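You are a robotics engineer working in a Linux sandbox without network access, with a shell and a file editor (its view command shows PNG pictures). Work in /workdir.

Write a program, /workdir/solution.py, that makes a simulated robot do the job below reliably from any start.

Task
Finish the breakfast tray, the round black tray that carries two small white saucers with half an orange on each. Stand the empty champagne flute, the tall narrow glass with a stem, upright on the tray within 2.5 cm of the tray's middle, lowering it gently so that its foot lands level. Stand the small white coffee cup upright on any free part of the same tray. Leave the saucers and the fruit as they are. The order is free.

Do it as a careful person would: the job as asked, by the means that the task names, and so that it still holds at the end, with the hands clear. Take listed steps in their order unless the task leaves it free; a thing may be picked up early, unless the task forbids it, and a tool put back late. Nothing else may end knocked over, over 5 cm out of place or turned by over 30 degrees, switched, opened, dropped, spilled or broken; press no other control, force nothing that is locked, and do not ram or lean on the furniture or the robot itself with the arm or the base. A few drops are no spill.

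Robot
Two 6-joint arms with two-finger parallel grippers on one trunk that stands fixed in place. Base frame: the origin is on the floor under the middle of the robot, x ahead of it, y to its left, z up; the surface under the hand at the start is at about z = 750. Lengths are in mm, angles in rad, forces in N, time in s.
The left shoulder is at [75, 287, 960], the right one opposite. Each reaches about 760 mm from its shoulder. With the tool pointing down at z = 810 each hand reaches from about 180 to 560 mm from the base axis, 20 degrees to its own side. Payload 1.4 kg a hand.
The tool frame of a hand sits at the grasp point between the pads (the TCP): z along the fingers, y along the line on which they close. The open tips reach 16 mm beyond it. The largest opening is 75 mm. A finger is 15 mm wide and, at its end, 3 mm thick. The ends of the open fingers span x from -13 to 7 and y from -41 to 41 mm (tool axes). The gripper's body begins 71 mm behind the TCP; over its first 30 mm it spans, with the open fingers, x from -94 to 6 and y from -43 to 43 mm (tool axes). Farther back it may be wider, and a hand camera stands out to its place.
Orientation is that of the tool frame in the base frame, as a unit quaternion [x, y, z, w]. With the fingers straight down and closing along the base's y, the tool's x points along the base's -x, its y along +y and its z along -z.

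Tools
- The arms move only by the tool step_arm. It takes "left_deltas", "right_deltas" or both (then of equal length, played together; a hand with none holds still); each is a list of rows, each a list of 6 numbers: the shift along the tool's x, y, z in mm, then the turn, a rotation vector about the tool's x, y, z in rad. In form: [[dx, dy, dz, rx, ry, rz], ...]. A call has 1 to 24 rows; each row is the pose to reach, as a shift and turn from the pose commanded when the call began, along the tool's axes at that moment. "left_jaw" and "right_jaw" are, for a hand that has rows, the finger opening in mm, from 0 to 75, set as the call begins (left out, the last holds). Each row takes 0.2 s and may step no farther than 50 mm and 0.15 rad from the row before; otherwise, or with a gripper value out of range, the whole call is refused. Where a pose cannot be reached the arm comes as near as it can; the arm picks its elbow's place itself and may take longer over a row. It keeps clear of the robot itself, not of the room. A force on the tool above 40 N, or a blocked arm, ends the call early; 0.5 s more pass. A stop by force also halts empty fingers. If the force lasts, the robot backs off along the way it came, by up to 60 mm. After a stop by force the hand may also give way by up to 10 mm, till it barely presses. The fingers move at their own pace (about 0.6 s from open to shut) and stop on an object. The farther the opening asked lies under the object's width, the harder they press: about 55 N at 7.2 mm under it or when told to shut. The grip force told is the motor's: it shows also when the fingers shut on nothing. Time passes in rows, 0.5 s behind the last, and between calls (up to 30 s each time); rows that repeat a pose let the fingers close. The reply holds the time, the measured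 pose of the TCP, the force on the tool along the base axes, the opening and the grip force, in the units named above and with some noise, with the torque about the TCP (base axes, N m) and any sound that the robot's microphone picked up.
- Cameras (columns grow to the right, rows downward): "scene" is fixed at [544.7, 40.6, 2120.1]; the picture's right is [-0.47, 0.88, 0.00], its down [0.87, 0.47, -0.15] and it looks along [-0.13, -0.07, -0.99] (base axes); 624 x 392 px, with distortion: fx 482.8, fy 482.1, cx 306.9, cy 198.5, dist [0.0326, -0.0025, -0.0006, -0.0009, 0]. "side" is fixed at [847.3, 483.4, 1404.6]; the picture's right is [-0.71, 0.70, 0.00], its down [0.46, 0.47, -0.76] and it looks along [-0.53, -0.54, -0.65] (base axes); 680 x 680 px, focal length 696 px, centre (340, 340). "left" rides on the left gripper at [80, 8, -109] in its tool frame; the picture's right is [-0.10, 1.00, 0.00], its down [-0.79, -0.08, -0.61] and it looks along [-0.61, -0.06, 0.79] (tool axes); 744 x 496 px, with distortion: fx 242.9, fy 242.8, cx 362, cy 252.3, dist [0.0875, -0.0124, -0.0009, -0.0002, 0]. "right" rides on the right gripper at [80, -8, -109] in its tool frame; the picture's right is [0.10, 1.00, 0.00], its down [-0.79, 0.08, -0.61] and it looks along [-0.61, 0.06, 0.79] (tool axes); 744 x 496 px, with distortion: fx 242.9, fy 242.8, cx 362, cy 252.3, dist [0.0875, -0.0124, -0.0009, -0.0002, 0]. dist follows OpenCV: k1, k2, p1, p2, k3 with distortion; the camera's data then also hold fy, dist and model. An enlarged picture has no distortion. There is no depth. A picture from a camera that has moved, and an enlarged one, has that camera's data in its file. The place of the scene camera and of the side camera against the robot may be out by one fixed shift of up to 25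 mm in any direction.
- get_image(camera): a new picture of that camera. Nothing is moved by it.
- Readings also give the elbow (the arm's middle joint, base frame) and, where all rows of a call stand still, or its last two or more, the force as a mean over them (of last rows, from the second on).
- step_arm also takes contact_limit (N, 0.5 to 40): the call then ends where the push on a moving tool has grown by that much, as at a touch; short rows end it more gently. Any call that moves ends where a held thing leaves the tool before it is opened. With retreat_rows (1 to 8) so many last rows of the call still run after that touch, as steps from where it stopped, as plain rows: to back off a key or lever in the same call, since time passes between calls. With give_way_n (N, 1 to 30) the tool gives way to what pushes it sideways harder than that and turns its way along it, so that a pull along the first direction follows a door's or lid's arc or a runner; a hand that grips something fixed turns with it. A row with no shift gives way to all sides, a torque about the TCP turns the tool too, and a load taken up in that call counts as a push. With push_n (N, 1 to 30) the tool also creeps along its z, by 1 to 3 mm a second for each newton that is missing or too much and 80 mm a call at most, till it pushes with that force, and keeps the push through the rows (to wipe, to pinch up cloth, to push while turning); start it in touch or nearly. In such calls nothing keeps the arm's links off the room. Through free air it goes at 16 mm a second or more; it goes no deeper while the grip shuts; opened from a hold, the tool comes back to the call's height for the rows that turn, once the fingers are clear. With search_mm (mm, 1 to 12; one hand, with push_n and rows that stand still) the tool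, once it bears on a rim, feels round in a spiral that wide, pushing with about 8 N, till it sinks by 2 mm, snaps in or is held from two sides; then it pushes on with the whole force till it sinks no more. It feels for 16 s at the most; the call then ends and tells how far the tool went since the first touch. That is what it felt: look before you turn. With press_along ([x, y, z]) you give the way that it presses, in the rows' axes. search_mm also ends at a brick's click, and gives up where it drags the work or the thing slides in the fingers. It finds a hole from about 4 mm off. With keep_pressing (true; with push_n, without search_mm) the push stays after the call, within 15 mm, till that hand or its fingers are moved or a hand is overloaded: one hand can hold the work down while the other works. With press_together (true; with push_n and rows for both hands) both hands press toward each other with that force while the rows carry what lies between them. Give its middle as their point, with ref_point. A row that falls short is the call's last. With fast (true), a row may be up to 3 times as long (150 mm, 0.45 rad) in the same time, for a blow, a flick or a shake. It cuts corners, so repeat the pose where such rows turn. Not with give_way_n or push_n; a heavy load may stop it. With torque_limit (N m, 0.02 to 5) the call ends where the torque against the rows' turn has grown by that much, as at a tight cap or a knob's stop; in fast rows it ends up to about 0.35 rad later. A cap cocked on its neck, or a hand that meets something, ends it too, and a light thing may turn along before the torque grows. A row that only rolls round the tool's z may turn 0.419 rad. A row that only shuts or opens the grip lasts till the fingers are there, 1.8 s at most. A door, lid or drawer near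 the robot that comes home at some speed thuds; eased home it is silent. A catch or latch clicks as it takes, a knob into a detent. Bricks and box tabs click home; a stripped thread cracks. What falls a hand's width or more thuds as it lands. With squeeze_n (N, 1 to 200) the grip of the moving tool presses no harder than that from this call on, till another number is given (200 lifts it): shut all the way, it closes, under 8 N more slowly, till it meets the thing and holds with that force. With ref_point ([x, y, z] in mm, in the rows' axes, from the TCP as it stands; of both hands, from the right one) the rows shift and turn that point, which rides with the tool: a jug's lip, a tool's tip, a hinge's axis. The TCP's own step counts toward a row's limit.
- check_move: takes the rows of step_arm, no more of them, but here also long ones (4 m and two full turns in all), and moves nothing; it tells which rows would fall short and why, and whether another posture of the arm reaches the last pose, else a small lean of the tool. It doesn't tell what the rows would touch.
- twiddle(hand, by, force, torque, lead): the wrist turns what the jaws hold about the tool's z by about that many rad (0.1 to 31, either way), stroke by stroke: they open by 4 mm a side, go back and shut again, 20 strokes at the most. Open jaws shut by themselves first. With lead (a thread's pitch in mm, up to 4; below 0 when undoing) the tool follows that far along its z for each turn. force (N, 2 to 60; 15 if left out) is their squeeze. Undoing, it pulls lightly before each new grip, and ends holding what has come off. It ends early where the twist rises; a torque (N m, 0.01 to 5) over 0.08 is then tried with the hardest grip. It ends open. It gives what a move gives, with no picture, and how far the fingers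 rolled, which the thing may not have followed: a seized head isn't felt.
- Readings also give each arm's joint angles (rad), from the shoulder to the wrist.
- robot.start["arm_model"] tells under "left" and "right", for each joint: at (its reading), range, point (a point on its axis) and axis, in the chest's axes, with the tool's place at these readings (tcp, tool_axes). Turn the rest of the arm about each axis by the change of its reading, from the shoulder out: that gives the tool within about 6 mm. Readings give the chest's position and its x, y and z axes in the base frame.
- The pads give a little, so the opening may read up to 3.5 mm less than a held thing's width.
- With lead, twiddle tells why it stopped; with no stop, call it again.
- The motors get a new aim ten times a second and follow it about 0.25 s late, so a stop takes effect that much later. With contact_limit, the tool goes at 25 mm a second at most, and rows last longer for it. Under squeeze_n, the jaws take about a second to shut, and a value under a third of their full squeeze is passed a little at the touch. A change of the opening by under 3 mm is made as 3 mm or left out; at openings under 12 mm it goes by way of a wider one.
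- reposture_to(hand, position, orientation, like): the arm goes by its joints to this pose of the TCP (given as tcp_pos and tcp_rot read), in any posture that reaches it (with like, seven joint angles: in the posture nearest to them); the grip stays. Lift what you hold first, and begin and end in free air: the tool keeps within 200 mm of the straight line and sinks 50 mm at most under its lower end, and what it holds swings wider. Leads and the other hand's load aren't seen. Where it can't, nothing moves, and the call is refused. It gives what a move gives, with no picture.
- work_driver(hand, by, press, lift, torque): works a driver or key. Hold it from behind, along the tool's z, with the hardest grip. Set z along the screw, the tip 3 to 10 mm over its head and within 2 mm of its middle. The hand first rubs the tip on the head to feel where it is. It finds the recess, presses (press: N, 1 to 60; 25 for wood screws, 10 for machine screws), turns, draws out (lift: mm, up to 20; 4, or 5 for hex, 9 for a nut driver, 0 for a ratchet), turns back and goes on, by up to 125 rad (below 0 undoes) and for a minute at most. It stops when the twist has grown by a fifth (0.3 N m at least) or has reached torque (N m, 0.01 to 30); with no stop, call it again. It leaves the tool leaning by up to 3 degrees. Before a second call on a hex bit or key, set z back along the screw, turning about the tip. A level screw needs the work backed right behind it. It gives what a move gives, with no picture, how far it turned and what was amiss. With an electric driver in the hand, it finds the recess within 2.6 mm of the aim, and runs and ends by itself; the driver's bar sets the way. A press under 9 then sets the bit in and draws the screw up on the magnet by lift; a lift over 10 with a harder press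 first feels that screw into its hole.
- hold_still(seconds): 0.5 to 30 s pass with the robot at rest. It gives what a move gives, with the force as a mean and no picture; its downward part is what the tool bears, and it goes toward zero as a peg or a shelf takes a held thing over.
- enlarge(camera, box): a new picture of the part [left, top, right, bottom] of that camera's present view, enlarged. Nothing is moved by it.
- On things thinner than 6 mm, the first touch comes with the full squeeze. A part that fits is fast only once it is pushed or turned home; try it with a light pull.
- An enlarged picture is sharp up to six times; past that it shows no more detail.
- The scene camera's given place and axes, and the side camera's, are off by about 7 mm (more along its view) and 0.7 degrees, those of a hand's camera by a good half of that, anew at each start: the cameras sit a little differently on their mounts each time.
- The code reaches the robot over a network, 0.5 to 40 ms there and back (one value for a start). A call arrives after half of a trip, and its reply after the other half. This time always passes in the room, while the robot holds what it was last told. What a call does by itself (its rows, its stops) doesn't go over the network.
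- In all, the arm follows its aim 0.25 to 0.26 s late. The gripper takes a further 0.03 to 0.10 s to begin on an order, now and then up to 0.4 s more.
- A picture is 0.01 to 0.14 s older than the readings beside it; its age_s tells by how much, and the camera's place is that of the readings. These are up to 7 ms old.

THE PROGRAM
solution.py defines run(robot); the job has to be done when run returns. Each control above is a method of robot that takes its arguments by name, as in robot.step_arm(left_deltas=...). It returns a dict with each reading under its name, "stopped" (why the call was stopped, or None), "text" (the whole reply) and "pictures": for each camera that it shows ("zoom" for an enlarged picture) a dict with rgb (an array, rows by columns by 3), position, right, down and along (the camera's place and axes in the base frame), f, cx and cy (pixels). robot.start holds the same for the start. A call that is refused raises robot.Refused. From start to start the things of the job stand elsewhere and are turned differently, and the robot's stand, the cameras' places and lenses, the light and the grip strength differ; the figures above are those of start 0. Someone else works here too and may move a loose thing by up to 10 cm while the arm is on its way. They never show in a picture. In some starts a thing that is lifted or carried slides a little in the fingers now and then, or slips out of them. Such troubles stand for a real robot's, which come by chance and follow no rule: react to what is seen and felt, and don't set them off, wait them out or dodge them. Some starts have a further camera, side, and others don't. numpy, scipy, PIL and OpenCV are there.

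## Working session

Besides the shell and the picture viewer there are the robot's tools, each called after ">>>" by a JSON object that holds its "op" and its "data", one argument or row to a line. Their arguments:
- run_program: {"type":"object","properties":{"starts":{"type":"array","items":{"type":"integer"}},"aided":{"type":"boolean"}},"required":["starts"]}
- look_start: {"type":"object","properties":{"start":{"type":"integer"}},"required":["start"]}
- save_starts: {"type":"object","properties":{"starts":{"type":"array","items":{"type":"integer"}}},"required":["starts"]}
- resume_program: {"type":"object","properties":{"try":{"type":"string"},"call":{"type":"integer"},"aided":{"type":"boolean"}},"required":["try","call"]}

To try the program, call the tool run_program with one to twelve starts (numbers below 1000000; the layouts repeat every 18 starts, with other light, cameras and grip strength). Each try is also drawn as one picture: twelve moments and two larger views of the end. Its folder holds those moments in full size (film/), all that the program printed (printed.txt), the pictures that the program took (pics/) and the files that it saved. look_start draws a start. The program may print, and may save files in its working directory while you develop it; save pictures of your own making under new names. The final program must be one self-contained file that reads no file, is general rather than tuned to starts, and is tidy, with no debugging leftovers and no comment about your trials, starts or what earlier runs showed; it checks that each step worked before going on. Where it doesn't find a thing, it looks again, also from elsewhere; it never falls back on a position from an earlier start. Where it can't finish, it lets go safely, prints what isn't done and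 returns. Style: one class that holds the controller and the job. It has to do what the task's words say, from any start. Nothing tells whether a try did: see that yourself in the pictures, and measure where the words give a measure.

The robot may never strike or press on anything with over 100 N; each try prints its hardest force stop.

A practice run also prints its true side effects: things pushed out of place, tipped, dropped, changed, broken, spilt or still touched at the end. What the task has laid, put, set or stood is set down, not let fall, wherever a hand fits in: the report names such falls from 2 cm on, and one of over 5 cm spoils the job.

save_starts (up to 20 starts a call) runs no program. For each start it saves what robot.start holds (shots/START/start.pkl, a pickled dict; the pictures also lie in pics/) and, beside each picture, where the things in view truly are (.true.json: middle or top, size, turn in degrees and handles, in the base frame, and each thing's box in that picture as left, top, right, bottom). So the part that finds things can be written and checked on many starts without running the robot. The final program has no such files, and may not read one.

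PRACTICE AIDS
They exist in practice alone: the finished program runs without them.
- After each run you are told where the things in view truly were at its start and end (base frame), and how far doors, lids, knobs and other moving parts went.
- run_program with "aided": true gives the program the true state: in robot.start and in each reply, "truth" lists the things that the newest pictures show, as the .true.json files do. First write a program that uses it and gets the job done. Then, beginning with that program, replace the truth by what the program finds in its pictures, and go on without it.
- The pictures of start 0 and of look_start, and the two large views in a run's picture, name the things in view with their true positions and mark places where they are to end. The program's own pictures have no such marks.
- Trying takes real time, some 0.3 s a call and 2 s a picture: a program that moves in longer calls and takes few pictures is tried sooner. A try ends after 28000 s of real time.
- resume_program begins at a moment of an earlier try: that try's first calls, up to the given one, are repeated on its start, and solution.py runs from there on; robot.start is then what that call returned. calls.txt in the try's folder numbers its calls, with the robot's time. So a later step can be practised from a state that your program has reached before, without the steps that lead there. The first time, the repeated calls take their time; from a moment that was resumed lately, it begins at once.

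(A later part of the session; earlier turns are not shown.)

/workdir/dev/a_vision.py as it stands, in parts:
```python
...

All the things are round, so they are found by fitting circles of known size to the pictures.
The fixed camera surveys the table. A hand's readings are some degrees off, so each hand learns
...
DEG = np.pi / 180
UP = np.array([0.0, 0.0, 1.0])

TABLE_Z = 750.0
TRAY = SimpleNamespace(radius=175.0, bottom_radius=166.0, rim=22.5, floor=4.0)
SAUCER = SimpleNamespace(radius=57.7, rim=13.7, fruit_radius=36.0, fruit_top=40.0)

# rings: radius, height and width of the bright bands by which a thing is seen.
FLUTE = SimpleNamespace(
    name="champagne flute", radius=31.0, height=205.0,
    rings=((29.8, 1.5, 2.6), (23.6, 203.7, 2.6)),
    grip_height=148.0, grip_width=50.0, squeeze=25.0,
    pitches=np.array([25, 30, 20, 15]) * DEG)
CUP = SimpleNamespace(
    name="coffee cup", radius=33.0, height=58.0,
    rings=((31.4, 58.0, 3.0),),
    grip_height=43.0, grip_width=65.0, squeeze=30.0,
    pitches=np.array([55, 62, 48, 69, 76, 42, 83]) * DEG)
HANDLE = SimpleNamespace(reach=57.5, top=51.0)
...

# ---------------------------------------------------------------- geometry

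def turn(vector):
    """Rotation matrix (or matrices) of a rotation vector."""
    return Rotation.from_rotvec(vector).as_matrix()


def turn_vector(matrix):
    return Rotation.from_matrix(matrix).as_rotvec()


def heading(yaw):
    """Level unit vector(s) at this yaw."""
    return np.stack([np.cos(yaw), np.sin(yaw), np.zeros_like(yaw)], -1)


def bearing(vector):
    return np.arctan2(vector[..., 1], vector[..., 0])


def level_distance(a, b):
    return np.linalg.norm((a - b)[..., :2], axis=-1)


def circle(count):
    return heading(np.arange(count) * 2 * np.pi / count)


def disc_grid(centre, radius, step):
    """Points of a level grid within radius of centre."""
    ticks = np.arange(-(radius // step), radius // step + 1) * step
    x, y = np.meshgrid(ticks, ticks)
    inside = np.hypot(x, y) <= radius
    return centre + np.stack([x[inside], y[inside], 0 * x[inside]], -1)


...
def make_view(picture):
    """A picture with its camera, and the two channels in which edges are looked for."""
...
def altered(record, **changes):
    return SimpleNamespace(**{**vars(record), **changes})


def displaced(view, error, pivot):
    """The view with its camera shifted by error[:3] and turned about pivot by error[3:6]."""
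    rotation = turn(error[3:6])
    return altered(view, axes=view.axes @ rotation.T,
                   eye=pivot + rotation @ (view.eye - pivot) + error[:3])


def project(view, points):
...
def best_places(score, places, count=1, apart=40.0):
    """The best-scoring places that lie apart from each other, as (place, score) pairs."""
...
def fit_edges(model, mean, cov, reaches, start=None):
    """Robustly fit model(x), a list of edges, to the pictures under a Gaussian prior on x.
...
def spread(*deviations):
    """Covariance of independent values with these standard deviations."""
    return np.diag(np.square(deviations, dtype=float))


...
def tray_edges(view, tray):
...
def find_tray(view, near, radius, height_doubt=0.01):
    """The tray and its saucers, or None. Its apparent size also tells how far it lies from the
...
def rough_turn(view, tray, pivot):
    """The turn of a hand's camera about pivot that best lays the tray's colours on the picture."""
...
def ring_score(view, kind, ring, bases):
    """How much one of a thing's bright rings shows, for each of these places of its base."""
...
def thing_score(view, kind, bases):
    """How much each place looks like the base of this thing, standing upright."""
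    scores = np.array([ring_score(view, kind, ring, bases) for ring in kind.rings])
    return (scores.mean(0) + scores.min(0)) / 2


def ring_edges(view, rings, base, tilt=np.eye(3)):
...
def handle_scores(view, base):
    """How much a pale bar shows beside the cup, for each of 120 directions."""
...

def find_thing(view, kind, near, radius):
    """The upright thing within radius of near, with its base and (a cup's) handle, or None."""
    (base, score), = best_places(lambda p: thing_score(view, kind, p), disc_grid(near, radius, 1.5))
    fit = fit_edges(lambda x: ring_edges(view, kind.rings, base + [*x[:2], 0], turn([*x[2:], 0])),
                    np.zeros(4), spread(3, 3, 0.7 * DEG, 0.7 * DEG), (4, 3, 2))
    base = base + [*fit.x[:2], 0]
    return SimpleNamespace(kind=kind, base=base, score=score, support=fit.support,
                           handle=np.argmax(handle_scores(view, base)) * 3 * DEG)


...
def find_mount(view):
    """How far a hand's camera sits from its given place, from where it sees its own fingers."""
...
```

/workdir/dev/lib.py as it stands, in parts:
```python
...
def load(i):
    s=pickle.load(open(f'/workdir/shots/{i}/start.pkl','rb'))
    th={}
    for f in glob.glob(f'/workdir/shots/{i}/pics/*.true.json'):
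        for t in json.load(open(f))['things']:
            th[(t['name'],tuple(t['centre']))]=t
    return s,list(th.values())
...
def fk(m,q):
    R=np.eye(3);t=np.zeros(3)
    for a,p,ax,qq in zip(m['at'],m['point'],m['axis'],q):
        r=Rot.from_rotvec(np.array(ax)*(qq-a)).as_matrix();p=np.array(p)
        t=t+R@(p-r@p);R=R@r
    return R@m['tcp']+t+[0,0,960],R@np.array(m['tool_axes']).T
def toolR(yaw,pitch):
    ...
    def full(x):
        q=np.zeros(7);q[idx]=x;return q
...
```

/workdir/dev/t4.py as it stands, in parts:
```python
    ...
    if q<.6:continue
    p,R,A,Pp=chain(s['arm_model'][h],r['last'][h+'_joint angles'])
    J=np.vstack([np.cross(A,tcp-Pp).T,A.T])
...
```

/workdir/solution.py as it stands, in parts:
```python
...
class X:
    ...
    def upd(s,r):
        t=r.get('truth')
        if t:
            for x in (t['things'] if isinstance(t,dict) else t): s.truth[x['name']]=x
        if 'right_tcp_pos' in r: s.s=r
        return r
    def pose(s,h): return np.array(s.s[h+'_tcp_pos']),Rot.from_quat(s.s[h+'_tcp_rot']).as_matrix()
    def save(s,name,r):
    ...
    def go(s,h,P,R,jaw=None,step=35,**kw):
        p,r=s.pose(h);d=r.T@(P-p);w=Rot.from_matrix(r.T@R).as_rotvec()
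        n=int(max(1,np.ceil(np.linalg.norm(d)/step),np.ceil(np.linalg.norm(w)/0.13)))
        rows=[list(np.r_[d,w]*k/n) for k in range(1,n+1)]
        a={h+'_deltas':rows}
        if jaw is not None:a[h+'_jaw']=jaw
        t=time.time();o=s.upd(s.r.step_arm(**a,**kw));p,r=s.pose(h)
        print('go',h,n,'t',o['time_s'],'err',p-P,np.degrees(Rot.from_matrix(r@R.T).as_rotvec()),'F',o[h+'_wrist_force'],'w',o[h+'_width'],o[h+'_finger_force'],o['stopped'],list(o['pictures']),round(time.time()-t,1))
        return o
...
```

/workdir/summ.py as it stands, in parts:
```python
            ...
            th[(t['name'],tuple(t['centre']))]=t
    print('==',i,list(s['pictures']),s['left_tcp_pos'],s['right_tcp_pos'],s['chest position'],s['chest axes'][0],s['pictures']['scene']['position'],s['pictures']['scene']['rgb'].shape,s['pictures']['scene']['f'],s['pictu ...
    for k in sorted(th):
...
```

```bash
cd /workdir/dev; cat > b_arm.py <<'E'


# ---------------------------------------------------------------- the arm and its room

def tool_axes(yaw, pitch):
    """Tool axes with the fingers pitched down along this yaw and closing level."""
    yaw, pitch = np.broadcast_arrays(yaw, pitch)
    along = heading(yaw) * np.cos(pitch)[..., None] - UP * np.sin(pitch)[..., None]
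    across = heading(yaw + np.pi / 2)
    return np.stack([np.cross(across, along), across, along], -1)


def make_arm(model, chest):
    """The moving joints of an arm's model, in the base frame."""
    moving = np.any(model["axis"], axis=1)
    points = np.array(model["point"])[moving] + chest
    return SimpleNamespace(
        moving=moving, at=np.array(model["at"])[moving], limits=np.array(model["range"])[moving],
        points=points, axes=np.array(model["axis"])[moving], shoulder=points[0],
        tcp=np.array(model["tcp"]) + chest, tool=np.array(model["tool_axes"]).T)


def arm_chain(arm, angles):
    """For rows of joint angles: the tool's pose, its Jacobian and the joints' places."""
    rotation, shift = np.tile(np.eye(3), (len(angles), 1, 1)), np.zeros((len(angles), 3))
    points, axes = [], []
    for point, axis, angle in zip(arm.points, arm.axes, (angles - arm.at).T):
        points.append(rotation @ point + shift)
        axes.append(rotation @ axis)
        rotation = rotation @ turn(np.outer(angle, axis))
        shift = points[-1] - rotation @ point
    tcp, points, axes = rotation @ arm.tcp + shift, np.stack(points, 1), np.stack(axes, 1)
    jacobian = np.concatenate([np.cross(axes, tcp[:, None] - points), axes], 2).transpose(0, 2, 1)
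    return SimpleNamespace(tcp=tcp, tool=rotation @ arm.tool, jacobian=jacobian, points=points)


def solve_arm(arm, positions, axes):
    """Joint angles for rows of poses, and whether each pose is in reach with some to spare."""
    angles = np.tile(arm.at, (len(positions), 1))
    angles[:, 0] += arm.axes[0, 2] * (bearing(positions - arm.shoulder)
                                      - bearing(arm.points[3] - arm.shoulder))
    angles[:, 3:] = arm.limits[3:].mean(1)
    weight = np.array([1, 1, 1, 200, 200, 200])
    for _ in range(25):
        chain = arm_chain(arm, angles)
        miss = weight * np.c_[positions - chain.tcp, turn_vector(axes @ chain.tool.transpose(0, 2, 1))]
        slope = chain.jacobian.transpose(0, 2, 1) * weight
        step = np.linalg.solve(slope @ slope.transpose(0, 2, 1) + 200 * np.eye(6),
                               slope @ miss[..., None])[..., 0]
        step /= np.maximum(1, np.abs(step).max(1, keepdims=True) / 0.4)
        angles = np.clip(angles + step, *(arm.limits + [0.08, -0.08]).T)
    links = np.linalg.norm(np.diff(arm.points[1:4], axis=0), axis=1).sum()
    stretch = np.linalg.norm(chain.points[:, 3] - chain.points[:, 1], axis=1)
    return angles, (np.linalg.norm(miss, axis=1) < 1) & (stretch < links - 10)


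def error_basis(arm, angles):
    """How the terms of ERROR_SPREAD shift and turn the true tool away from its reading."""
    chain = arm_chain(arm, angles)
    basis = np.zeros((len(angles), 6, len(ERROR_SPREAD)))
    basis[:, :, :6] = chain.jacobian
    basis[:, :3, 3:6] *= 0.2
    basis[:, :3, 6:9] = chain.tool
    basis[:, :3, 9:12] = np.eye(3)
    basis[:, :, 12:] = np.eye(6)
    return basis


def gripper_parts(opening):
    """Points filling each convex part of a hand, in the tool frame."""
    half = opening / 2
    parts = [((-8, 7, side * half, side * (half + 4), 16), (-64, 7, side * half, side * (half + 28), -71))
             for side in (1, -1)]
    parts += [((-94, 7, -66, 66, -71), (-94, 7, -66, 66, -105)),
              ((-80, -8, -36, 36, -105), (-125, -8, -36, 36, -135)),
              ((-125, -8, -36, 36, -135), (-125, -8, -36, 36, -200)),
              ((-8, 98, -24, 24, -94), (-8, 98, -24, 24, -135))]
    a, b, c = (grid.reshape(-1, 1) for grid in np.mgrid[0:1:4j, 0:1:5j, 0:1:4j])
    points = []
    for front, back in parts:
        x0, x1, y0, y1, z = np.hsplit(front + c * np.subtract(back, front), 5)
        points.append(np.hstack([x0 + a * (x1 - x0), y0 + b * (y1 - y0), z]))
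    return points


def mask_hand(view, position, axes, opening):
    """Mark what a hand covers in the view."""
    for part in gripper_parts(opening)[:3]:
        hull = cv2.convexHull(np.int32(np.clip(project(view, position + part @ axes.T), -9999, 9999)))
        cv2.fillConvexPoly(view.free, hull, 0)
        cv2.polylines(view.free, [hull], True, 0, 5)


def post(base, radius, height):
    """An obstacle as an upright cylinder: x, y, top and radius."""
    return [base[0], base[1], base[2] + height, radius]


def thing_posts(thing):
    posts = [post(thing.base, thing.kind.grip_width / 2, thing.kind.height),
             post(thing.base, thing.kind.radius, 8)]
    if thing.kind is CUP:
        posts.append(post(thing.base + (HANDLE.reach - 10) * heading(thing.handle), 10, HANDLE.top))
    return posts


def clearance(points, posts):
    """Least distance of each set of points from the obstacles."""
    gaps = [np.hypot(np.maximum(level_distance(points, np.array([x, y, top])) - radius, 0),
                     np.maximum(points[..., 2] - top, 0)).min(-1) for x, y, top, radius in posts]
    return np.min(gaps, axis=0)


def hand_clearance(positions, axes, posts):
    points = np.vstack(gripper_parts(OPEN))
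    return clearance(positions[:, None] + points @ axes.transpose(0, 2, 1), posts)


def between(first, last, shares):
    """Poses at these shares of the straight way from one pose to another."""
    swing = turn(np.outer(shares, turn_vector(last[1] @ first[1].T)))
    return first[0] + np.outer(shares, last[0] - first[0]), swing @ first[1]


def at_height(position, z):
    return position * [1, 1, 0] + z * UP


def approach(kind, base, yaw, pitch):
    """Poses high over, just before and at the grip of a thing standing at base."""
    axes = tool_axes(yaw, pitch)
    grip = base + kind.grip_height * UP + 0 * heading(yaw)
    before = grip - (90 * heading(yaw) if kind is FLUTE else 70 * axes[..., 2])
    over = at_height(before, TRAVEL_Z), tool_axes(yaw, np.clip(pitch, 55 * DEG, 70 * DEG))
    return over, (before, axes), (grip, axes)


def crowding(gap):
    """Cost of passing a thing at this distance."""
    return np.where(gap < 6, np.inf, (np.maximum(45 - gap, 0) / 15) ** 2)
E
cat > c_job.py <<'E'


# ---------------------------------------------------------------- controller and job

class BreakfastTray:
    """Drives the two hands and does the job. A step that fails raises RuntimeError."""

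    def __init__(self, robot):
        self.robot = robot
        self.reading = robot.start
        self.hands = [self.make_hand("right", -1), self.make_hand("left", 1)]
        self.scene_drop = 0.0
        self.tray = None
        self.things = {}

    def make_hand(self, name, side):
        hand = SimpleNamespace(
            name=name, side=side,
            arm=make_arm(self.reading["arm_model"][name], self.reading["chest position"]),
            error=np.zeros(len(ERROR_SPREAD)), cov=spread(*ERROR_SPREAD), looked_from=None,
            mount=np.zeros(3), finger_pictures=[], load=None, way_out=[])
        hand.aim = self.read_pose(hand)
        return hand

    def other(self, hand):
        return self.hands[hand is self.hands[0]]

    # ------------------------------------------------------------ moving

    def read_pose(self, hand):
        return (np.array(self.reading[hand.name + "_tcp_pos"]),
                Rotation.from_quat(self.reading[hand.name + "_tcp_rot"]).as_matrix())

    def opening(self, hand):
        return self.reading[hand.name + "_width"]

    def present_basis(self, hand):
        angles = np.array(self.reading[hand.name + "_joint angles"])[hand.arm.moving]
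        return error_basis(hand.arm, angles[None])[0]

    def true_pose(self, hand):
        position, axes = self.read_pose(hand)
        error = self.present_basis(hand) @ hand.error
        return position + error[:3], turn(error[3:]) @ axes

    def as_read(self, hand, positions, axes):
        """The readings at which the hand truly has this pose, or rows of poses."""
        angles, _ = solve_arm(hand.arm, positions.reshape(-1, 3) - hand.error[9:12],
                              axes.reshape(-1, 3, 3))
        error = (error_basis(hand.arm, angles) @ hand.error).reshape(*positions.shape[:-1], 6)
        return positions - error[..., :3], turn(-error[..., 3:]) @ axes

    def rows(self, hand, positions, axes):
        position, frame = hand.aim
        return np.c_[(positions - position) @ frame, turn_vector(frame.T @ axes)].tolist()

    def play(self, hand, positions, axes, jaw=None, **options):
        """Command these poses, one a row."""
        if jaw is not None:
            options[hand.name + "_jaw"] = jaw
        for first in range(0, len(positions), 24):
            part = positions[first:first + 24], axes[first:first + 24]
            options[hand.name + "_deltas"] = self.rows(hand, *part)
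            self.reading = self.robot.step_arm(**options)
            if self.reading["stopped"] or "out of reach" in self.reading["text"]:
                hand.aim = self.read_pose(hand)
                raise RuntimeError(f"the {hand.name} hand stopped: "
                                   f"{self.reading['stopped'] or 'out of reach'}")
            hand.aim = part[0][-1], part[1][-1]

    def glide(self, hand, aim, speed, **options):
        """Command a straight way that starts and ends softly, at a mean speed in mm/s."""
        seconds = max(np.linalg.norm(aim[0] - hand.aim[0]) / speed,
                      np.linalg.norm(turn_vector(aim[1] @ hand.aim[1].T)) / 0.45)
        time = np.linspace(0, 1, int(seconds / 0.2) + 2)[1:]
        self.play(hand, *between(hand.aim, aim, time * time * (3 - 2 * time)), **options)

    def move(self, hand, pose, speed=140, **options):
        self.glide(hand, self.as_read(hand, *pose), speed, **options)

    def nudge(self, hand, shift, swing=np.zeros(3), speed=40, **options):
        self.glide(hand, (hand.aim[0] + shift, turn(swing) @ hand.aim[1]), speed, **options)

    def settle(self, hand, pose, across=1.0):
        """Work off the joints' friction till the hand is at the pose, most of all across the fingers."""
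        for _ in range(6):
            position, axes = self.true_pose(hand)
            miss, swing = pose[0] - position, turn_vector(pose[1] @ axes.T)
            if (abs(miss @ axes[:, 1]) < across and np.linalg.norm(miss) < 3.5
                    and np.linalg.norm(swing) < 0.9 * DEG):
                return
            self.nudge(hand, 0.8 * miss, 0.6 * swing)

    def set_jaw(self, hand, jaw, **options):
        self.play(hand, *between(hand.aim, hand.aim, np.ones(8)), jaw=jaw, **options)

    def can_follow(self, hand, poses):
        """Whether the arm reaches these poses one after another, clear of the robot itself."""
        rows = self.rows(hand, *self.as_read(hand, *map(np.array, zip(*poses))))
        return "short" not in self.robot.check_move(**{hand.name + "_deltas": rows})["text"]

    def high_pose(self, hand, yaw, reach=330):
        """A pose above all the things, from which the hand's camera looks ahead and down."""
        return at_height(hand.arm.shoulder + reach * heading(yaw), TRAVEL_Z), tool_axes(yaw, 70 * DEG)

    def rise(self, hand):
        position, axes = self.true_pose(hand)
        if position[2] < TRAVEL_Z - 12:
            upright = tool_axes(bearing(axes[:, 1]) - np.pi / 2, min(np.arcsin(-axes[2, 2]), 70 * DEG))
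            self.move(hand, (at_height(position, TRAVEL_Z), upright))

    def park(self, hand):
        """Take the hand up and out to its own side, out of the fixed camera's way."""
        pose = self.high_pose(hand, hand.side * 40 * DEG)
        if np.linalg.norm(pose[0] - self.true_pose(hand)[0]) > 20:
            self.rise(hand)
            self.move(hand, pose)

    # ------------------------------------------------------------ looking

    def picture(self, camera, wide=None, around=None):
        """A new view: the whole picture, or the part of the view wide that holds the points around."""
        if wide is None:
            return make_view(self.robot.get_image(camera=camera)["pictures"][camera])
        pixels, size = project(wide, around), np.array(wide.free.shape[::-1])
        low = np.clip(pixels.min(0), 0, size - 30)
        box = [int(value) for value in (*low, *np.clip(pixels.max(0), low + 30, size))]
        view = make_view(self.robot.enlarge(camera=camera, box=box)["pictures"]["zoom"])
        return altered(view, eye=wide.eye, axes=wide.axes)

    def scene_view(self):
        view = self.picture("scene")
        return altered(view, eye=view.eye - self.scene_drop * UP)

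    def hand_view(self, hand):
        """A new view from an open hand, placed by the readings; also refines the camera's mount."""
        view = self.picture(hand.name)
        position, axes = self.read_pose(hand)
        if self.opening(hand) > OPEN - 1 and len(hand.finger_pictures) < 6:
            hand.finger_pictures.append(view.light)
            fit = find_mount(altered(view, eye=(view.eye - position) @ axes, axes=view.axes @ axes,
                                     light=np.mean(hand.finger_pictures, axis=0)))
            note("mount", hand.name, fit.x, fit.support)
            if fit.support > 0.5:
                hand.mount = fit.x
        view.eye = view.eye + axes @ hand.mount
        mask_hand(view, position, axes, self.opening(hand))
        if hand.looked_from is not None:
            kept = np.ones(len(ERROR_SPREAD))
            kept[12:] = np.exp(-(np.linalg.norm(position - hand.looked_from) + 10) / 400)
            hand.cov = hand.cov * np.outer(kept, kept) + spread(*ERROR_SPREAD) * (1 - kept ** 2)
            hand.looked_from = position
        return view

    def corrected(self, hand, view):
        return displaced(view, self.present_basis(hand) @ hand.error, self.read_pose(hand)[0])

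    def learn_pose(self, hand, view, edges, reaches, doubts=(), first_turn=np.zeros(3)):
        """Fit the hand's true pose, and further unknowns with these doubts, to edges(view, unknowns).

        If the fit holds, the hand keeps what it has learnt and the unknowns are returned.
        """
        basis, pivot = self.present_basis(hand), self.read_pose(hand)[0]
        mean = np.r_[basis @ hand.error, np.zeros(len(doubts))]
        cov = spread(*np.ones(6), *doubts)
        cov[:6, :6] = basis @ hand.cov @ basis.T
        start = mean.copy()
        start[3:6] += first_turn
        fit = fit_edges(lambda x: edges(displaced(view, x, pivot), x[6:]), mean, cov, reaches, start)
        note("learn", hand.name, (fit.x - mean)[:3], (fit.x - mean)[3:6] / DEG, fit.x[6:], fit.seen, fit.support)
        if fit.support < 0.45 or fit.seen < 40:
            return None
        gain = hand.cov @ basis.T @ np.linalg.inv(cov[:6, :6])
        hand.error = hand.error + gain @ (fit.x - mean)[:6]
        hand.cov = hand.cov + gain @ (fit.cov - cov)[:6, :6] @ gain.T
        hand.looked_from = pivot
        return fit.x[6:]

    def learn_from_tray(self, hand, view):
        """Correct the hand's pose by the tray in its view; tells whether the tray fitted."""
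        def edges(moved, _):
            return tray_edges(moved, self.tray)

        if hand.looked_from is not None:
            return self.learn_pose(hand, view, edges, (10, 7, 5, 3, 2)) is not None
        rough = rough_turn(self.corrected(hand, view), self.tray, self.read_pose(hand)[0])
        return self.learn_pose(hand, view, edges, (14, 14, 10, 7, 5, 3, 2), (), rough) is not None

    def calibrate(self, hand):
        """Let the hand look at the tray, to learn how far its readings are off."""
        yaw = bearing(self.tray.centre - hand.arm.shoulder)
        distance = level_distance(self.tray.centre, hand.arm.shoulder)
        for short, swing in ((190, 0), (240, 12 * DEG), (150, -12 * DEG)):
            self.move(hand, self.high_pose(hand, yaw + swing, np.clip(distance - short, 280, 460)))
            if self.learn_from_tray(hand, self.hand_view(hand)):
                return
        raise RuntimeError(f"the {hand.name} hand does not see the tray")

    def floor_z(self, place):
        on_tray = level_distance(place, self.tray.centre) < TRAY.bottom_radius
        return TABLE_Z + TRAY.floor * on_tray

    def survey_tray(self, wide):
        rough = find_tray(wide, WORK_MIDDLE, WORK_RADIUS, 20)
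        if rough is not None:
            view = self.picture("scene", wide, rough.centre + (TRAY.radius + 25) * circle(16))
            self.tray = find_tray(view, rough.centre, 25, 20)
        if rough is None or self.tray is None:
            raise RuntimeError("the tray is not found")
        note("tray", self.tray.centre, self.tray.rise, self.tray.saucers - self.tray.centre)
        self.scene_drop += self.tray.rise
        wide.eye = wide.eye - self.tray.rise * UP

    def search(self, camera, wide, kind):
        """Look closely at the likeliest places of a thing in a wide view."""
        places = disc_grid(WORK_MIDDLE, WORK_RADIUS, 2.5)
        for place, _ in best_places(lambda p: thing_score(wide, kind, p), places, 4):
            place = at_height(place, self.floor_z(place))
            thing = find_thing(self.picture(camera, wide, surroundings(kind, place, 45)), kind, place, 25)
            if thing is not None:
                return thing
        return None

    def survey(self):
        """Find the tray, the flute and the cup with the hands out of the way."""
        for hand in self.hands:
            self.park(hand)
        wide = self.scene_view()
        self.survey_tray(wide)
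        self.things = {}
        for kind in (FLUTE, CUP):
            thing = self.search("scene", wide, kind)
            if thing is not None:
                self.things[kind.name] = thing

    def is_done(self, kind):
        thing = self.things.get(kind.name)
        if thing is None:
            return False
        distance = level_distance(thing.base, self.tray.centre)
        if kind is FLUTE:
            return distance < 20
        return (distance < TRAY.bottom_radius - 25
                and level_distance(self.tray.saucers, thing.base).min() > SAUCER.radius + 20)

    # ------------------------------------------------------------ planning

    def obstacles(self, things):
        posts = [post(saucer, radius, top) for saucer in self.tray.saucers
                 for radius, top in ((SAUCER.radius, SAUCER.rim), (SAUCER.fruit_radius, SAUCER.fruit_top))]
        return posts + [each for thing in things for each in thing_posts(thing)]

    def spots(self, kind):
        """Where on the tray the thing may be stood, and the cost of each spot."""
        middle = self.tray.centre + TRAY.floor * UP
        if kind is FLUTE:
            return middle[None], np.zeros(1)
        spots = middle + 112 * circle(36)
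        gap = level_distance(spots[:, None], self.tray.saucers).min(1) - SAUCER.radius - CUP.radius
        return spots[gap > 18], crowding(gap[gap > 18])

    def stances(self, hand, kind, bases, posts):
        """The hand's ways to reach a thing at any of these bases, with the cost of each."""
        index, swing, rank = (grid.ravel() for grid in np.meshgrid(
            np.arange(len(bases)), np.arange(-100, 101, 10) * DEG, np.arange(len(kind.pitches))))
        yaw, pitch = bearing(bases[index] - hand.arm.shoulder) + swing, kind.pitches[rank]
        cost = (swing / (45 * DEG)) ** 2 + 0.1 * rank
        for positions, axes in approach(kind, bases[index], yaw, pitch)[::-1]:
            left = np.flatnonzero(np.isfinite(cost))
            if len(left):
                _, reached = solve_arm(hand.arm, *self.as_read(hand, positions[left], axes[left]))
                gap = hand_clearance(positions[left], axes[left], posts)
                cost[left] += np.where(reached, crowding(gap), np.inf)
        return [SimpleNamespace(index=index[k], base=bases[index[k]], yaw=yaw[k], pitch=pitch[k],
                                cost=cost[k]) for k in np.flatnonzero(np.isfinite(cost))]

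    def carry_lift(self, kind, start, goal, posts):
        """Height of a carried thing's base that clears all below its straight way."""
        way = np.linspace(start, goal, 40)
        tops = [top for x, y, top, radius in posts
                if level_distance(way, np.array([x, y, top])).min() < radius + kind.sweep + 10]
        return max(tops + [TABLE_Z + TRAY.rim]) + 18

    def route(self, plan):
        """All the poses of a plan, in their order."""
        pick, place = (approach(plan.kind, s.base, s.yaw, s.pitch) for s in (plan.pick, plan.place))
        z = plan.kind.grip_height + self.carry_lift(plan.kind, plan.pick.base, plan.place.base, plan.posts)
        return [*pick, *[(at_height(way[2][0], z), way[2][1]) for way in (pick, place)], *place[::-1]]

    def plans(self, hand, thing, others):
        """The hand's ways to bring a thing to the tray, unchecked between their poses."""
        kind, posts = thing.kind, self.obstacles(others)
        spots, spot_costs = self.spots(kind)
        places = self.stances(hand, kind, spots, posts)
        for pick in self.stances(hand, kind, thing.base[None], posts):
            if kind is CUP:
                from_fingers = np.arcsin(abs(np.cos(thing.handle - pick.yaw)))
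                pick.cost += crowding(from_fingers / DEG * 1.5 - 70)
            for place in places:
                if place.pitch != pick.pitch:
                    continue
                result = altered(thing, base=place.base, handle=thing.handle + place.yaw - pick.yaw)
                cost = pick.cost + place.cost + spot_costs[place.index]
                if np.isfinite(cost):
                    yield SimpleNamespace(hand=hand, kind=kind, pick=pick, place=place, posts=posts,
                                          result=result, cost=cost)

    def plan(self, thing, others):
        """The cheapest way to bring a thing to the tray whose whole route is free, or None."""
        plans = sorted((plan for hand in self.hands for plan in self.plans(hand, thing, others)),
                       key=lambda plan: plan.cost)
        for _ in range(40):
            if not plans:
                break
            plan, route = plans[0], self.route(plans[0])
            if self.is_free(plan, route):
                return plan
            if self.is_free(plan, route[:4]):
                plans = [other for other in plans if other.place is not plan.place]
            else:
                plans = [other for other in plans if other.pick is not plan.pick]
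        return None

    def is_free(self, plan, route):
        gaps = [hand_clearance(*between(first, last, np.linspace(0, 1, 12)), plan.posts).min()
                for first, last in zip(route, route[1:])]
        return min(gaps) > 6 and self.can_follow(plan.hand, route)

    def next_plan(self):
        """The first step of the order that leaves the hands the most room."""
        choices = []
        for thing in self.things.values():
            if self.is_done(thing.kind):
                continue
            others = [other for other in self.things.values() if other is not thing]
            first = self.plan(thing, others)
            if first is not None:
                later = [self.plan(other, [first.result]) for other in others
                         if not self.is_done(other.kind)]
                choices.append((first.cost + sum(100 if p is None else p.cost for p in later), first))
                note("order", thing.kind.name, first.cost, choices[-1][0])
        if not choices:
            raise RuntimeError("no thing that is left can be found and reached")
        return min(choices, key=lambda choice: choice[0])[1]

    # ------------------------------------------------------------ picking up

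    def sight(self, hand, thing):
        """Check from the hand that the thing still stands there, and measure it against the hand."""
        view, kind = self.hand_view(hand), thing.kind
        self.learn_from_tray(hand, view)
        seen = self.corrected(hand, view)
        (base, score), = best_places(lambda p: ring_score(seen, kind, kind.rings[0], p),
                                     disc_grid(thing.base, 14, 1))
        note("sight", kind.name, base - thing.base, score)
        shift = None
        if score > 0.25:
            shift = self.learn_pose(hand, view, lambda v, x: ring_edges(v, kind.rings[:1], base + [*x, 0]),
                                    (4, 3, 2), (4, 4))
        if shift is None:
            raise RuntimeError(f"the {kind.name} is not where it was seen")
        thing.base = base + [*shift, 0]

    def pick_up(self, plan):
        hand, kind, thing = plan.hand, plan.kind, self.things[plan.kind.name]

        def way():
            return approach(kind, thing.base, plan.pick.yaw, plan.pick.pitch)

        self.move(hand, way()[0], jaw=OPEN)
        self.sight(hand, thing)
        hand.way_out = [way()[0]]
        self.move(hand, way()[1], 100)
        for _ in range(2):
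            self.settle(hand, way()[1])
            self.sight(hand, thing)
        over, before, grip = way()
        hand.way_out = [before, over]
        self.settle(hand, before)
        for share in (0.5, 0.75, 1.0):
            pose = before[0] + share * (grip[0] - before[0]), grip[1]
            self.nudge(hand, pose[0] - self.true_pose(hand)[0])
            self.settle(hand, pose)
        peek(self, "grip", hand, thing)
        self.set_jaw(hand, 0, squeeze_n=kind.squeeze)
        position, axes = self.true_pose(hand)
        hand.load = SimpleNamespace(kind=kind, base=(thing.base - position) @ axes, up=UP @ axes)
        peek(self, "shut", hand, thing)
        self.check_grip(hand)

    def check_grip(self, hand):
        kind = hand.load.kind
        if abs(self.opening(hand) - kind.grip_width + 1) > 6:
            raise RuntimeError(f"the {kind.name} is not in the fingers")

    # ------------------------------------------------------------ setting down

    def load_pose(self, hand):
        """Base and axis of what the hand holds."""
        position, axes = self.true_pose(hand)
        return position + axes @ hand.load.base, axes @ hand.load.up

    def post_watcher(self, plan):
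        """Bring the other hand to where its camera sees the tray from across the carrier's way."""
        watcher = self.other(plan.hand)
        for swing, distance in ((90, 195), (75, 195), (60, 195), (60, 250), (45, 170)):
            yaw = bearing(self.tray.centre - plan.hand.arm.shoulder) - watcher.side * swing * DEG
            pose = at_height(self.tray.centre - distance * heading(yaw), TRAVEL_Z), tool_axes(yaw, 62 * DEG)
            if self.can_follow(watcher, [pose]):
                self.move(watcher, pose)
                if self.learn_from_tray(watcher, self.hand_view(watcher)):
                    return
        raise RuntimeError("the other hand cannot watch the tray")

    def watch(self, hand, wide):
        """Measure, in the other hand's view, how the load truly sits in the fingers."""
        watcher, kind = self.other(hand), hand.load.kind
        base, up = self.load_pose(hand)
        position, axes = self.true_pose(hand)
        view = self.picture(watcher.name, wide, surroundings(kind, base, 25))
        mask_hand(view, *self.true_pose(watcher), self.opening(watcher))
        held_at = base + kind.grip_height * up

        def pose(x):
            tilt = turn([*x[3:], 0]) @ turn(np.cross(UP, up))
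            return held_at + x[:3] - kind.grip_height * tilt[:, 2], tilt

        fits = []
        for slide in (0, -10, -20):
            (place, _), = best_places(lambda p: ring_score(view, kind, kind.rings[0], p),
                                      disc_grid(base + slide * UP, 30, 1.5))
            fits.append(fit_edges(lambda x: ring_edges(view, kind.rings[:1], *pose(x)), np.zeros(5),
                                  spread(3, 3, 8, 4 * DEG, 4 * DEG), (8, 6, 4, 3, 2),
                                  np.r_[place - base, 0, 0]))
        fit = max(fits, key=lambda fit: fit.support)
        note("watch", fit.x[:3], fit.x[3:] / DEG, fit.support, "base", pose(fit.x)[0] - self.tray.centre, "tilt", pose(fit.x)[1][:2, 2] / DEG)
        peek(self, "watch", hand, altered(hand.load, base=base))
        if fit.support < 0.35:
            return False
        base, tilt = pose(fit.x)
        hand.load.base, hand.load.up = (base - position) @ axes, tilt[:, 2] @ axes
        return True

    def level_pose(self, hand, base):
        """The hand's pose that holds its load upright with the base here."""
        axes = turn(np.cross(self.load_pose(hand)[1], UP)) @ self.true_pose(hand)[1]
        return base - axes @ hand.load.base, axes

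    def lower(self, hand, floor):
        """Lower the load slowly till the hand no longer follows."""
        self.nudge(hand, -UP * max(self.load_pose(hand)[0][2] - floor - 5, 0), speed=12)
        for _ in range(9):
            self.nudge(hand, -2 * UP, speed=8)
            note("lower", self.load_pose(hand)[0][2] - floor, self.read_pose(hand)[0] - hand.aim[0], self.reading[hand.name + "_wrist_force"], self.reading[hand.name + "_ft_torque"], self.load_pose(hand)[1][:2] / DEG)

    def let_go(self, hand):
        self.set_jaw(hand, OPEN)
        hand.load = None
        if self.opening(hand) < OPEN - 3:
            self.set_jaw(hand, OPEN)

    def back_out(self, hand):
        while hand.way_out:
            self.move(hand, hand.way_out[0], 50 if len(hand.way_out) > 1 else 100)
            hand.way_out.pop(0)

    def bring(self, plan):
        hand, kind, watcher = plan.hand, plan.kind, self.other(plan.hand)
        note("plan", hand.name, kind.name, plan.pick.pitch / DEG, plan.pick.yaw / DEG, plan.place.yaw / DEG, plan.place.base - self.tray.centre)
        self.post_watcher(plan)
        self.pick_up(plan)
        plan.pick.base = self.things[kind.name].base
        lifted, arrived = self.route(plan)[3:5]
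        self.nudge(hand, UP * (lifted[0] - self.true_pose(hand)[0] + 3))
        self.check_grip(hand)
        peek(self, "lifted", hand, self.things[kind.name])
        self.move(hand, arrived, 90)
        self.check_grip(hand)
        view = self.hand_view(watcher)
        self.learn_from_tray(watcher, view)
        wide = self.corrected(watcher, view)
        spot = plan.place.base
        for _ in range(2):
            self.watch(hand, wide)
            self.settle(hand, self.level_pose(hand, spot + 16 * UP), 2)
        self.lower(hand, spot[2])
        self.watch(hand, wide)
        position, axes = self.true_pose(hand)
        over, before, grip = approach(kind, spot, plan.place.yaw, plan.place.pitch)
        hand.way_out = [(before[0] + position - grip[0], axes), over]
        self.let_go(hand)
        peek(self, "open", hand, plan.result)
        self.back_out(hand)

    # ------------------------------------------------------------ the job

    def run(self):
        for _ in range(4):
            try:
                self.survey()
                if self.is_done(FLUTE) and self.is_done(CUP):
                    print("The flute and the cup stand on the tray.")
                    return
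                for hand in self.hands:
                    if hand.looked_from is None:
                        self.calibrate(hand)
                self.bring(self.next_plan())
            except RuntimeError as trouble:
                print(f"Setback: {trouble}.")
                for hand in self.hands:
                    if hand.load is not None:
                        peek(self, "trouble", hand, altered(hand.load, base=self.load_pose(hand)[0]))
                        return
                    self.back_out(hand)


def run(robot):
    BreakfastTray(robot).run()
E
python3 - <<'E'
s=open('a_vision.py').read()
s=s.replace("TABLE_Z = 750.0\n","""TABLE_Z = 750.0
TRAVEL_Z = 1020.0  # a hand at this height passes over everything on the table
WORK_MIDDLE, WORK_RADIUS = np.array([480.0, 0.0, TABLE_Z]), 480.0
OPEN = 75.0

""")
s=s.replace('radius=31.0, height','radius=31.0, sweep=31.0, height').replace('radius=33.0, height','radius=33.0, sweep=45.0, height')
s=s.replace("\n\n\n# ---------------------------------------------------------------- geometry","""

# What parts a hand's true pose from its reading: six joint offsets, a shift of the tool, the
# fixed camera's shift against the robot, and a shift and turn that change along the way.
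ERROR_SPREAD = np.r_[np.array([0.8, 0.8, 0.8, 2.5, 2.5, 2.5]) * DEG, 5, 5, 5, 20, 20, 5,
                     2.5, 2.5, 2.5, np.full(3, 0.5 * DEG)]


# ---------------------------------------------------------------- geometry""")
s=s.replace('''def find_thing(''','''def surroundings(kind, base, margin):
    """Points that enclose a thing with a margin."""
    ring = base + (kind.radius + margin) * circle(12)
    return np.vstack([ring - margin / 2 * UP, ring + kind.height * UP])


def find_thing(''')
s=s.replace('''    return SimpleNamespace(kind=kind, base=base, score=score, support=fit.support,
                           handle=np.argmax(handle_scores(view, base)) * 3 * DEG)''','''    note("find", kind.name, base, score, fit.support, np.argmax(handle_scores(view, base)) * 3, handle_scores(view, base).max())
    if score < kind.likeness or fit.support < 0.5:
        return None
    handle = np.argmax(handle_scores(view, base)) * 3 * DEG if kind is CUP else 0.0
    return SimpleNamespace(kind=kind, base=base, handle=handle)''')
s=s.replace("(23.6, 203.7, 2.6)),","(23.6, 203.7, 2.6)), likeness=0.3,").replace("58.0, 3.0),),","58.0, 3.0),), likeness=0.55,")
open('a_vision.py','w').write(s)
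E
cat > d_debug.py <<'E'


# ======== development harness
import pickle as _pk,time as _tm,traceback as _tb
np.set_printoptions(precision=1,suppress=True,linewidth=250)
_LOG=[];_REC=[];_T=[0];PEEK=True
def note(*a):
    _LOG.append(f'{len(_REC):3d} {_T[0]:5.1f} '+' '.join(('%.2f'%x if isinstance(x,(float,np.floating)) else ' '.join(str(x).split())) for x in a))
class _Rec:
    def __init__(s,r): s.r=r;s.start=r.start;s.Refused=r.Refused;s.aided='truth' in r.start
    def __getattr__(s,name):
        def call(**k):
            o=getattr(s.r,name)(**k);_T[0]=o.get('time_s',_T[0]);_REC.append((name,k,_slim(o)))
            ex=[l for l in o['text'].split('\n') if not l.startswith(('left_','right_','chest','time_s','left joints','right joints','every row')) and 'times;' not in l and l]
            if (ex and name!='get_image') or o['stopped']: note('  TEXT',name,o['stopped'],str(ex)[:200])
            return o
        return call
def _slim(o): return {**o,'pictures':{c:{a:b for a,b in p.items() if a!='rgb'} for c,p in o['pictures'].items()}}
def peek(job,label,hand,thing):
    if not(job.robot.aided and PEEK): return
    wide=make_view(job.robot.start['pictures']['scene']);wide.eye=wide.eye-job.scene_drop*UP
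    job.picture('scene',wide,surroundings(thing.kind,thing.base,50))
    T={t['name']:t for t in _REC[-1][2].get('truth',[])};t=T.get(thing.kind.name);tr=[x for x in job.robot.start['truth'] if x['name']=='round tray'][0]
    note('  TRUE',label,t and (np.array(t['centre'])-T.get('round tray',tr)['centre'])[:2],t and (t['foot_top_z'][0]-750,'tilt',t['tilt'],'yaw',t['yaw']),'w',job.opening(hand),job.reading[hand.name+'_finger_force'])
def run(robot):
    t=_tm.process_time();import builtins;global print
    print=lambda *a:(note('PRINT',*a),builtins.print(*a))
    try: BreakfastTray(_Rec(robot)).run()
    except Exception: note(_tb.format_exc());raise
    finally:
        note('cpu',_tm.process_time()-t)
        open('log.txt','w').write('\n'.join(_LOG)+'\n');_pk.dump((_slim(robot.start),_REC),open('rec.pkl','wb'))
E
cat > build.sh <<'E'
#!/bin/bash
cd /workdir/dev
cat a_vision.py b_arm.py c_job.py d_debug.py > sol.py
if [ "$1" = final ]; then cat a_vision.py b_arm.py c_job.py | grep -vE '^\s*(note|peek)\(' > ../solution.py; else cp sol.py ../solution.py; fi
python3 -m py_compile ../solution.py
E
chmod +x build.sh; ./build.sh
cat > t8.py <<'E'
from sol import *
import sol,time
from lib import load
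for i in range(18):
    s,th=load(i);T={t['name']:t for t in th};t0=time.time()
    j=BreakfastTray(SimpleNamespace(start=s,check_move=lambda **k:{'text':'ok'}))
    c=at_height(np.array(T['round tray']['centre']),750);j.tray=SimpleNamespace(centre=c,saucers=c+np.array([[0,105,0],[0,-105,0]]))
    for k in(FLUTE,CUP):
        t=T[k.name];j.things[k.name]=SimpleNamespace(kind=k,base=at_height(np.array(t['centre'])-(k is CUP)*12.5*heading(t['yaw']*DEG),750),handle=t['yaw']*DEG)
    sol._LOG.clear();o=[i]
    for _ in range(2):
        p=j.next_plan();r=j.route(p);j.things[p.kind.name]=p.result
        gap=min(hand_clearance(*between(a,b,np.linspace(0,1,12)),p.posts).min() for a,b in zip(r,r[1:]))
        o+=['|',p.hand.name,p.kind.name[-5:],round(p.pick.pitch/DEG),[round((x.yaw-bearing(x.base-p.hand.arm.shoulder))/DEG) for x in(p.pick,p.place)],(p.place.base-c)[:2].round(),'gap',round(gap),'lift',round(r[3][0][2]-r[2][0][2])]
    print(*o,[l.split()[-1] for l in sol._LOG[:2]],round(time.time()-t0))
E
python3 t8.py
```

```text
0 | right e cup 55 [10, 0] [-110.   19.] gap 26 lift 40 | right flute 25 [-10, 0] [0. 0.] gap 61 lift 58 ['0.19', '0.10'] 7
1 | left flute 25 [0, 0] [0. 0.] gap 61 lift 58 | left e cup 55 [-20, 0] [-110.   19.] gap 25 lift 40 ['0.41', '4.36'] 12
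2 | right e cup 55 [-30, 0] [-110.   19.] gap 68 lift 40 | right flute 25 [0, 0] [0. 0.] gap 65 lift 58 ['0.69', '0.49'] 10
3 | left e cup 55 [10, 0] [-112.    0.] gap 57 lift 40 | right flute 25 [0, 0] [0. 0.] gap 55 lift 58 ['0.20', '0.20'] 18
4 | left e cup 55 [0, 0] [-112.    0.] gap 57 lift 40 | left flute 25 [0, -10] [0. 0.] gap 46 lift 58 ['0.05', '0.05'] 16
5 | right e cup 55 [0, 0] [-110.   19.] gap 49 lift 40 | right flute 25 [0, 0] [0. 0.] gap 59 lift 58 ['0.23', '0.03'] 10
6 | right e cup 55 [0, 0] [-110.   19.] gap 47 lift 40 | right flute 25 [0, 0] [0. 0.] gap 60 lift 58 ['0.14', '0.00'] 10
7 | left e cup 55 [20, 0] [-110.   19.] gap 45 lift 40 | right flute 25 [0, 0] [0. 0.] gap 65 lift 58 ['0.21', '0.20'] 8
8 | right e cup 55 [-30, 0] [-110.   19.] gap 57 lift 40 | right flute 25 [0, 0] [0. 0.] gap 56 lift 58 ['0.64', '0.52'] 7
9 | left flute 25 [0, 0] [0. 0.] gap 41 lift 76 | right e cup 55 [-20, -10] [-110.  -19.] gap 41 lift 40 ['0.39', '3.53'] 8
10 | right e cup 55 [20, 0] [-110.   19.] gap 60 lift 40 | right flute 25 [0, 0] [0. 0.] gap 65 lift 58 ['0.40', '0.20'] 6
11 | left e cup 55 [-30, 0] [-112.    0.] gap 57 lift 40 | right flute 25 [0, 0] [0. 0.] gap 45 lift 58 ['0.47', '0.47'] 6Traceback (most recent call last):
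  File "/workdir/dev/t8.py", line 12, in <module>
    p=j.next_plan();r=j.route(p);j.things[p.kind.name]=p.result
  File "/workdir/dev/sol.py", line 845, in next_plan
    raise RuntimeError("no thing that is left can be found and reached")
RuntimeError: no thing that is left can be found and reached
```

```bash
cd /workdir; ls; ls dev; wc -l dev/*.py; cat dev/build.sh
```

```text
__pycache__
dev
pics
runs
shots
solution.py
start0
summ.py
a_vision.py
b_arm.py
build.sh
c_job.py
d_debug.py
dbg.py
head.py
lib.py
mont.py
sol.py
t1.py
t2.py
t3.py
t4.py
t5.py
t6.py
t7.py
t8.py
v0.py
   362 dev/a_vision.py
   140 dev/b_arm.py
   518 dev/c_job.py
    32 dev/d_debug.py
    13 dev/dbg.py
    39 dev/head.py
    36 dev/lib.py
    11 dev/mont.py
  1052 dev/sol.py
    18 dev/t1.py
    33 dev/t2.py
    10 dev/t3.py
    39 dev/t4.py
    26 dev/t5.py
    17 dev/t6.py
     8 dev/t7.py
    15 dev/t8.py
    64 dev/v0.py
  2433 total
#!/bin/bash
cd /workdir/dev
cat a_vision.py b_arm.py c_job.py d_debug.py > sol.py
if [ "$1" = final ]; then cat a_vision.py b_arm.py c_job.py | grep -vE '^\s*(note|peek)\(' > ../solution.py; else cp sol.py ../solution.py; fi
python3 -m py_compile ../solution.py
```

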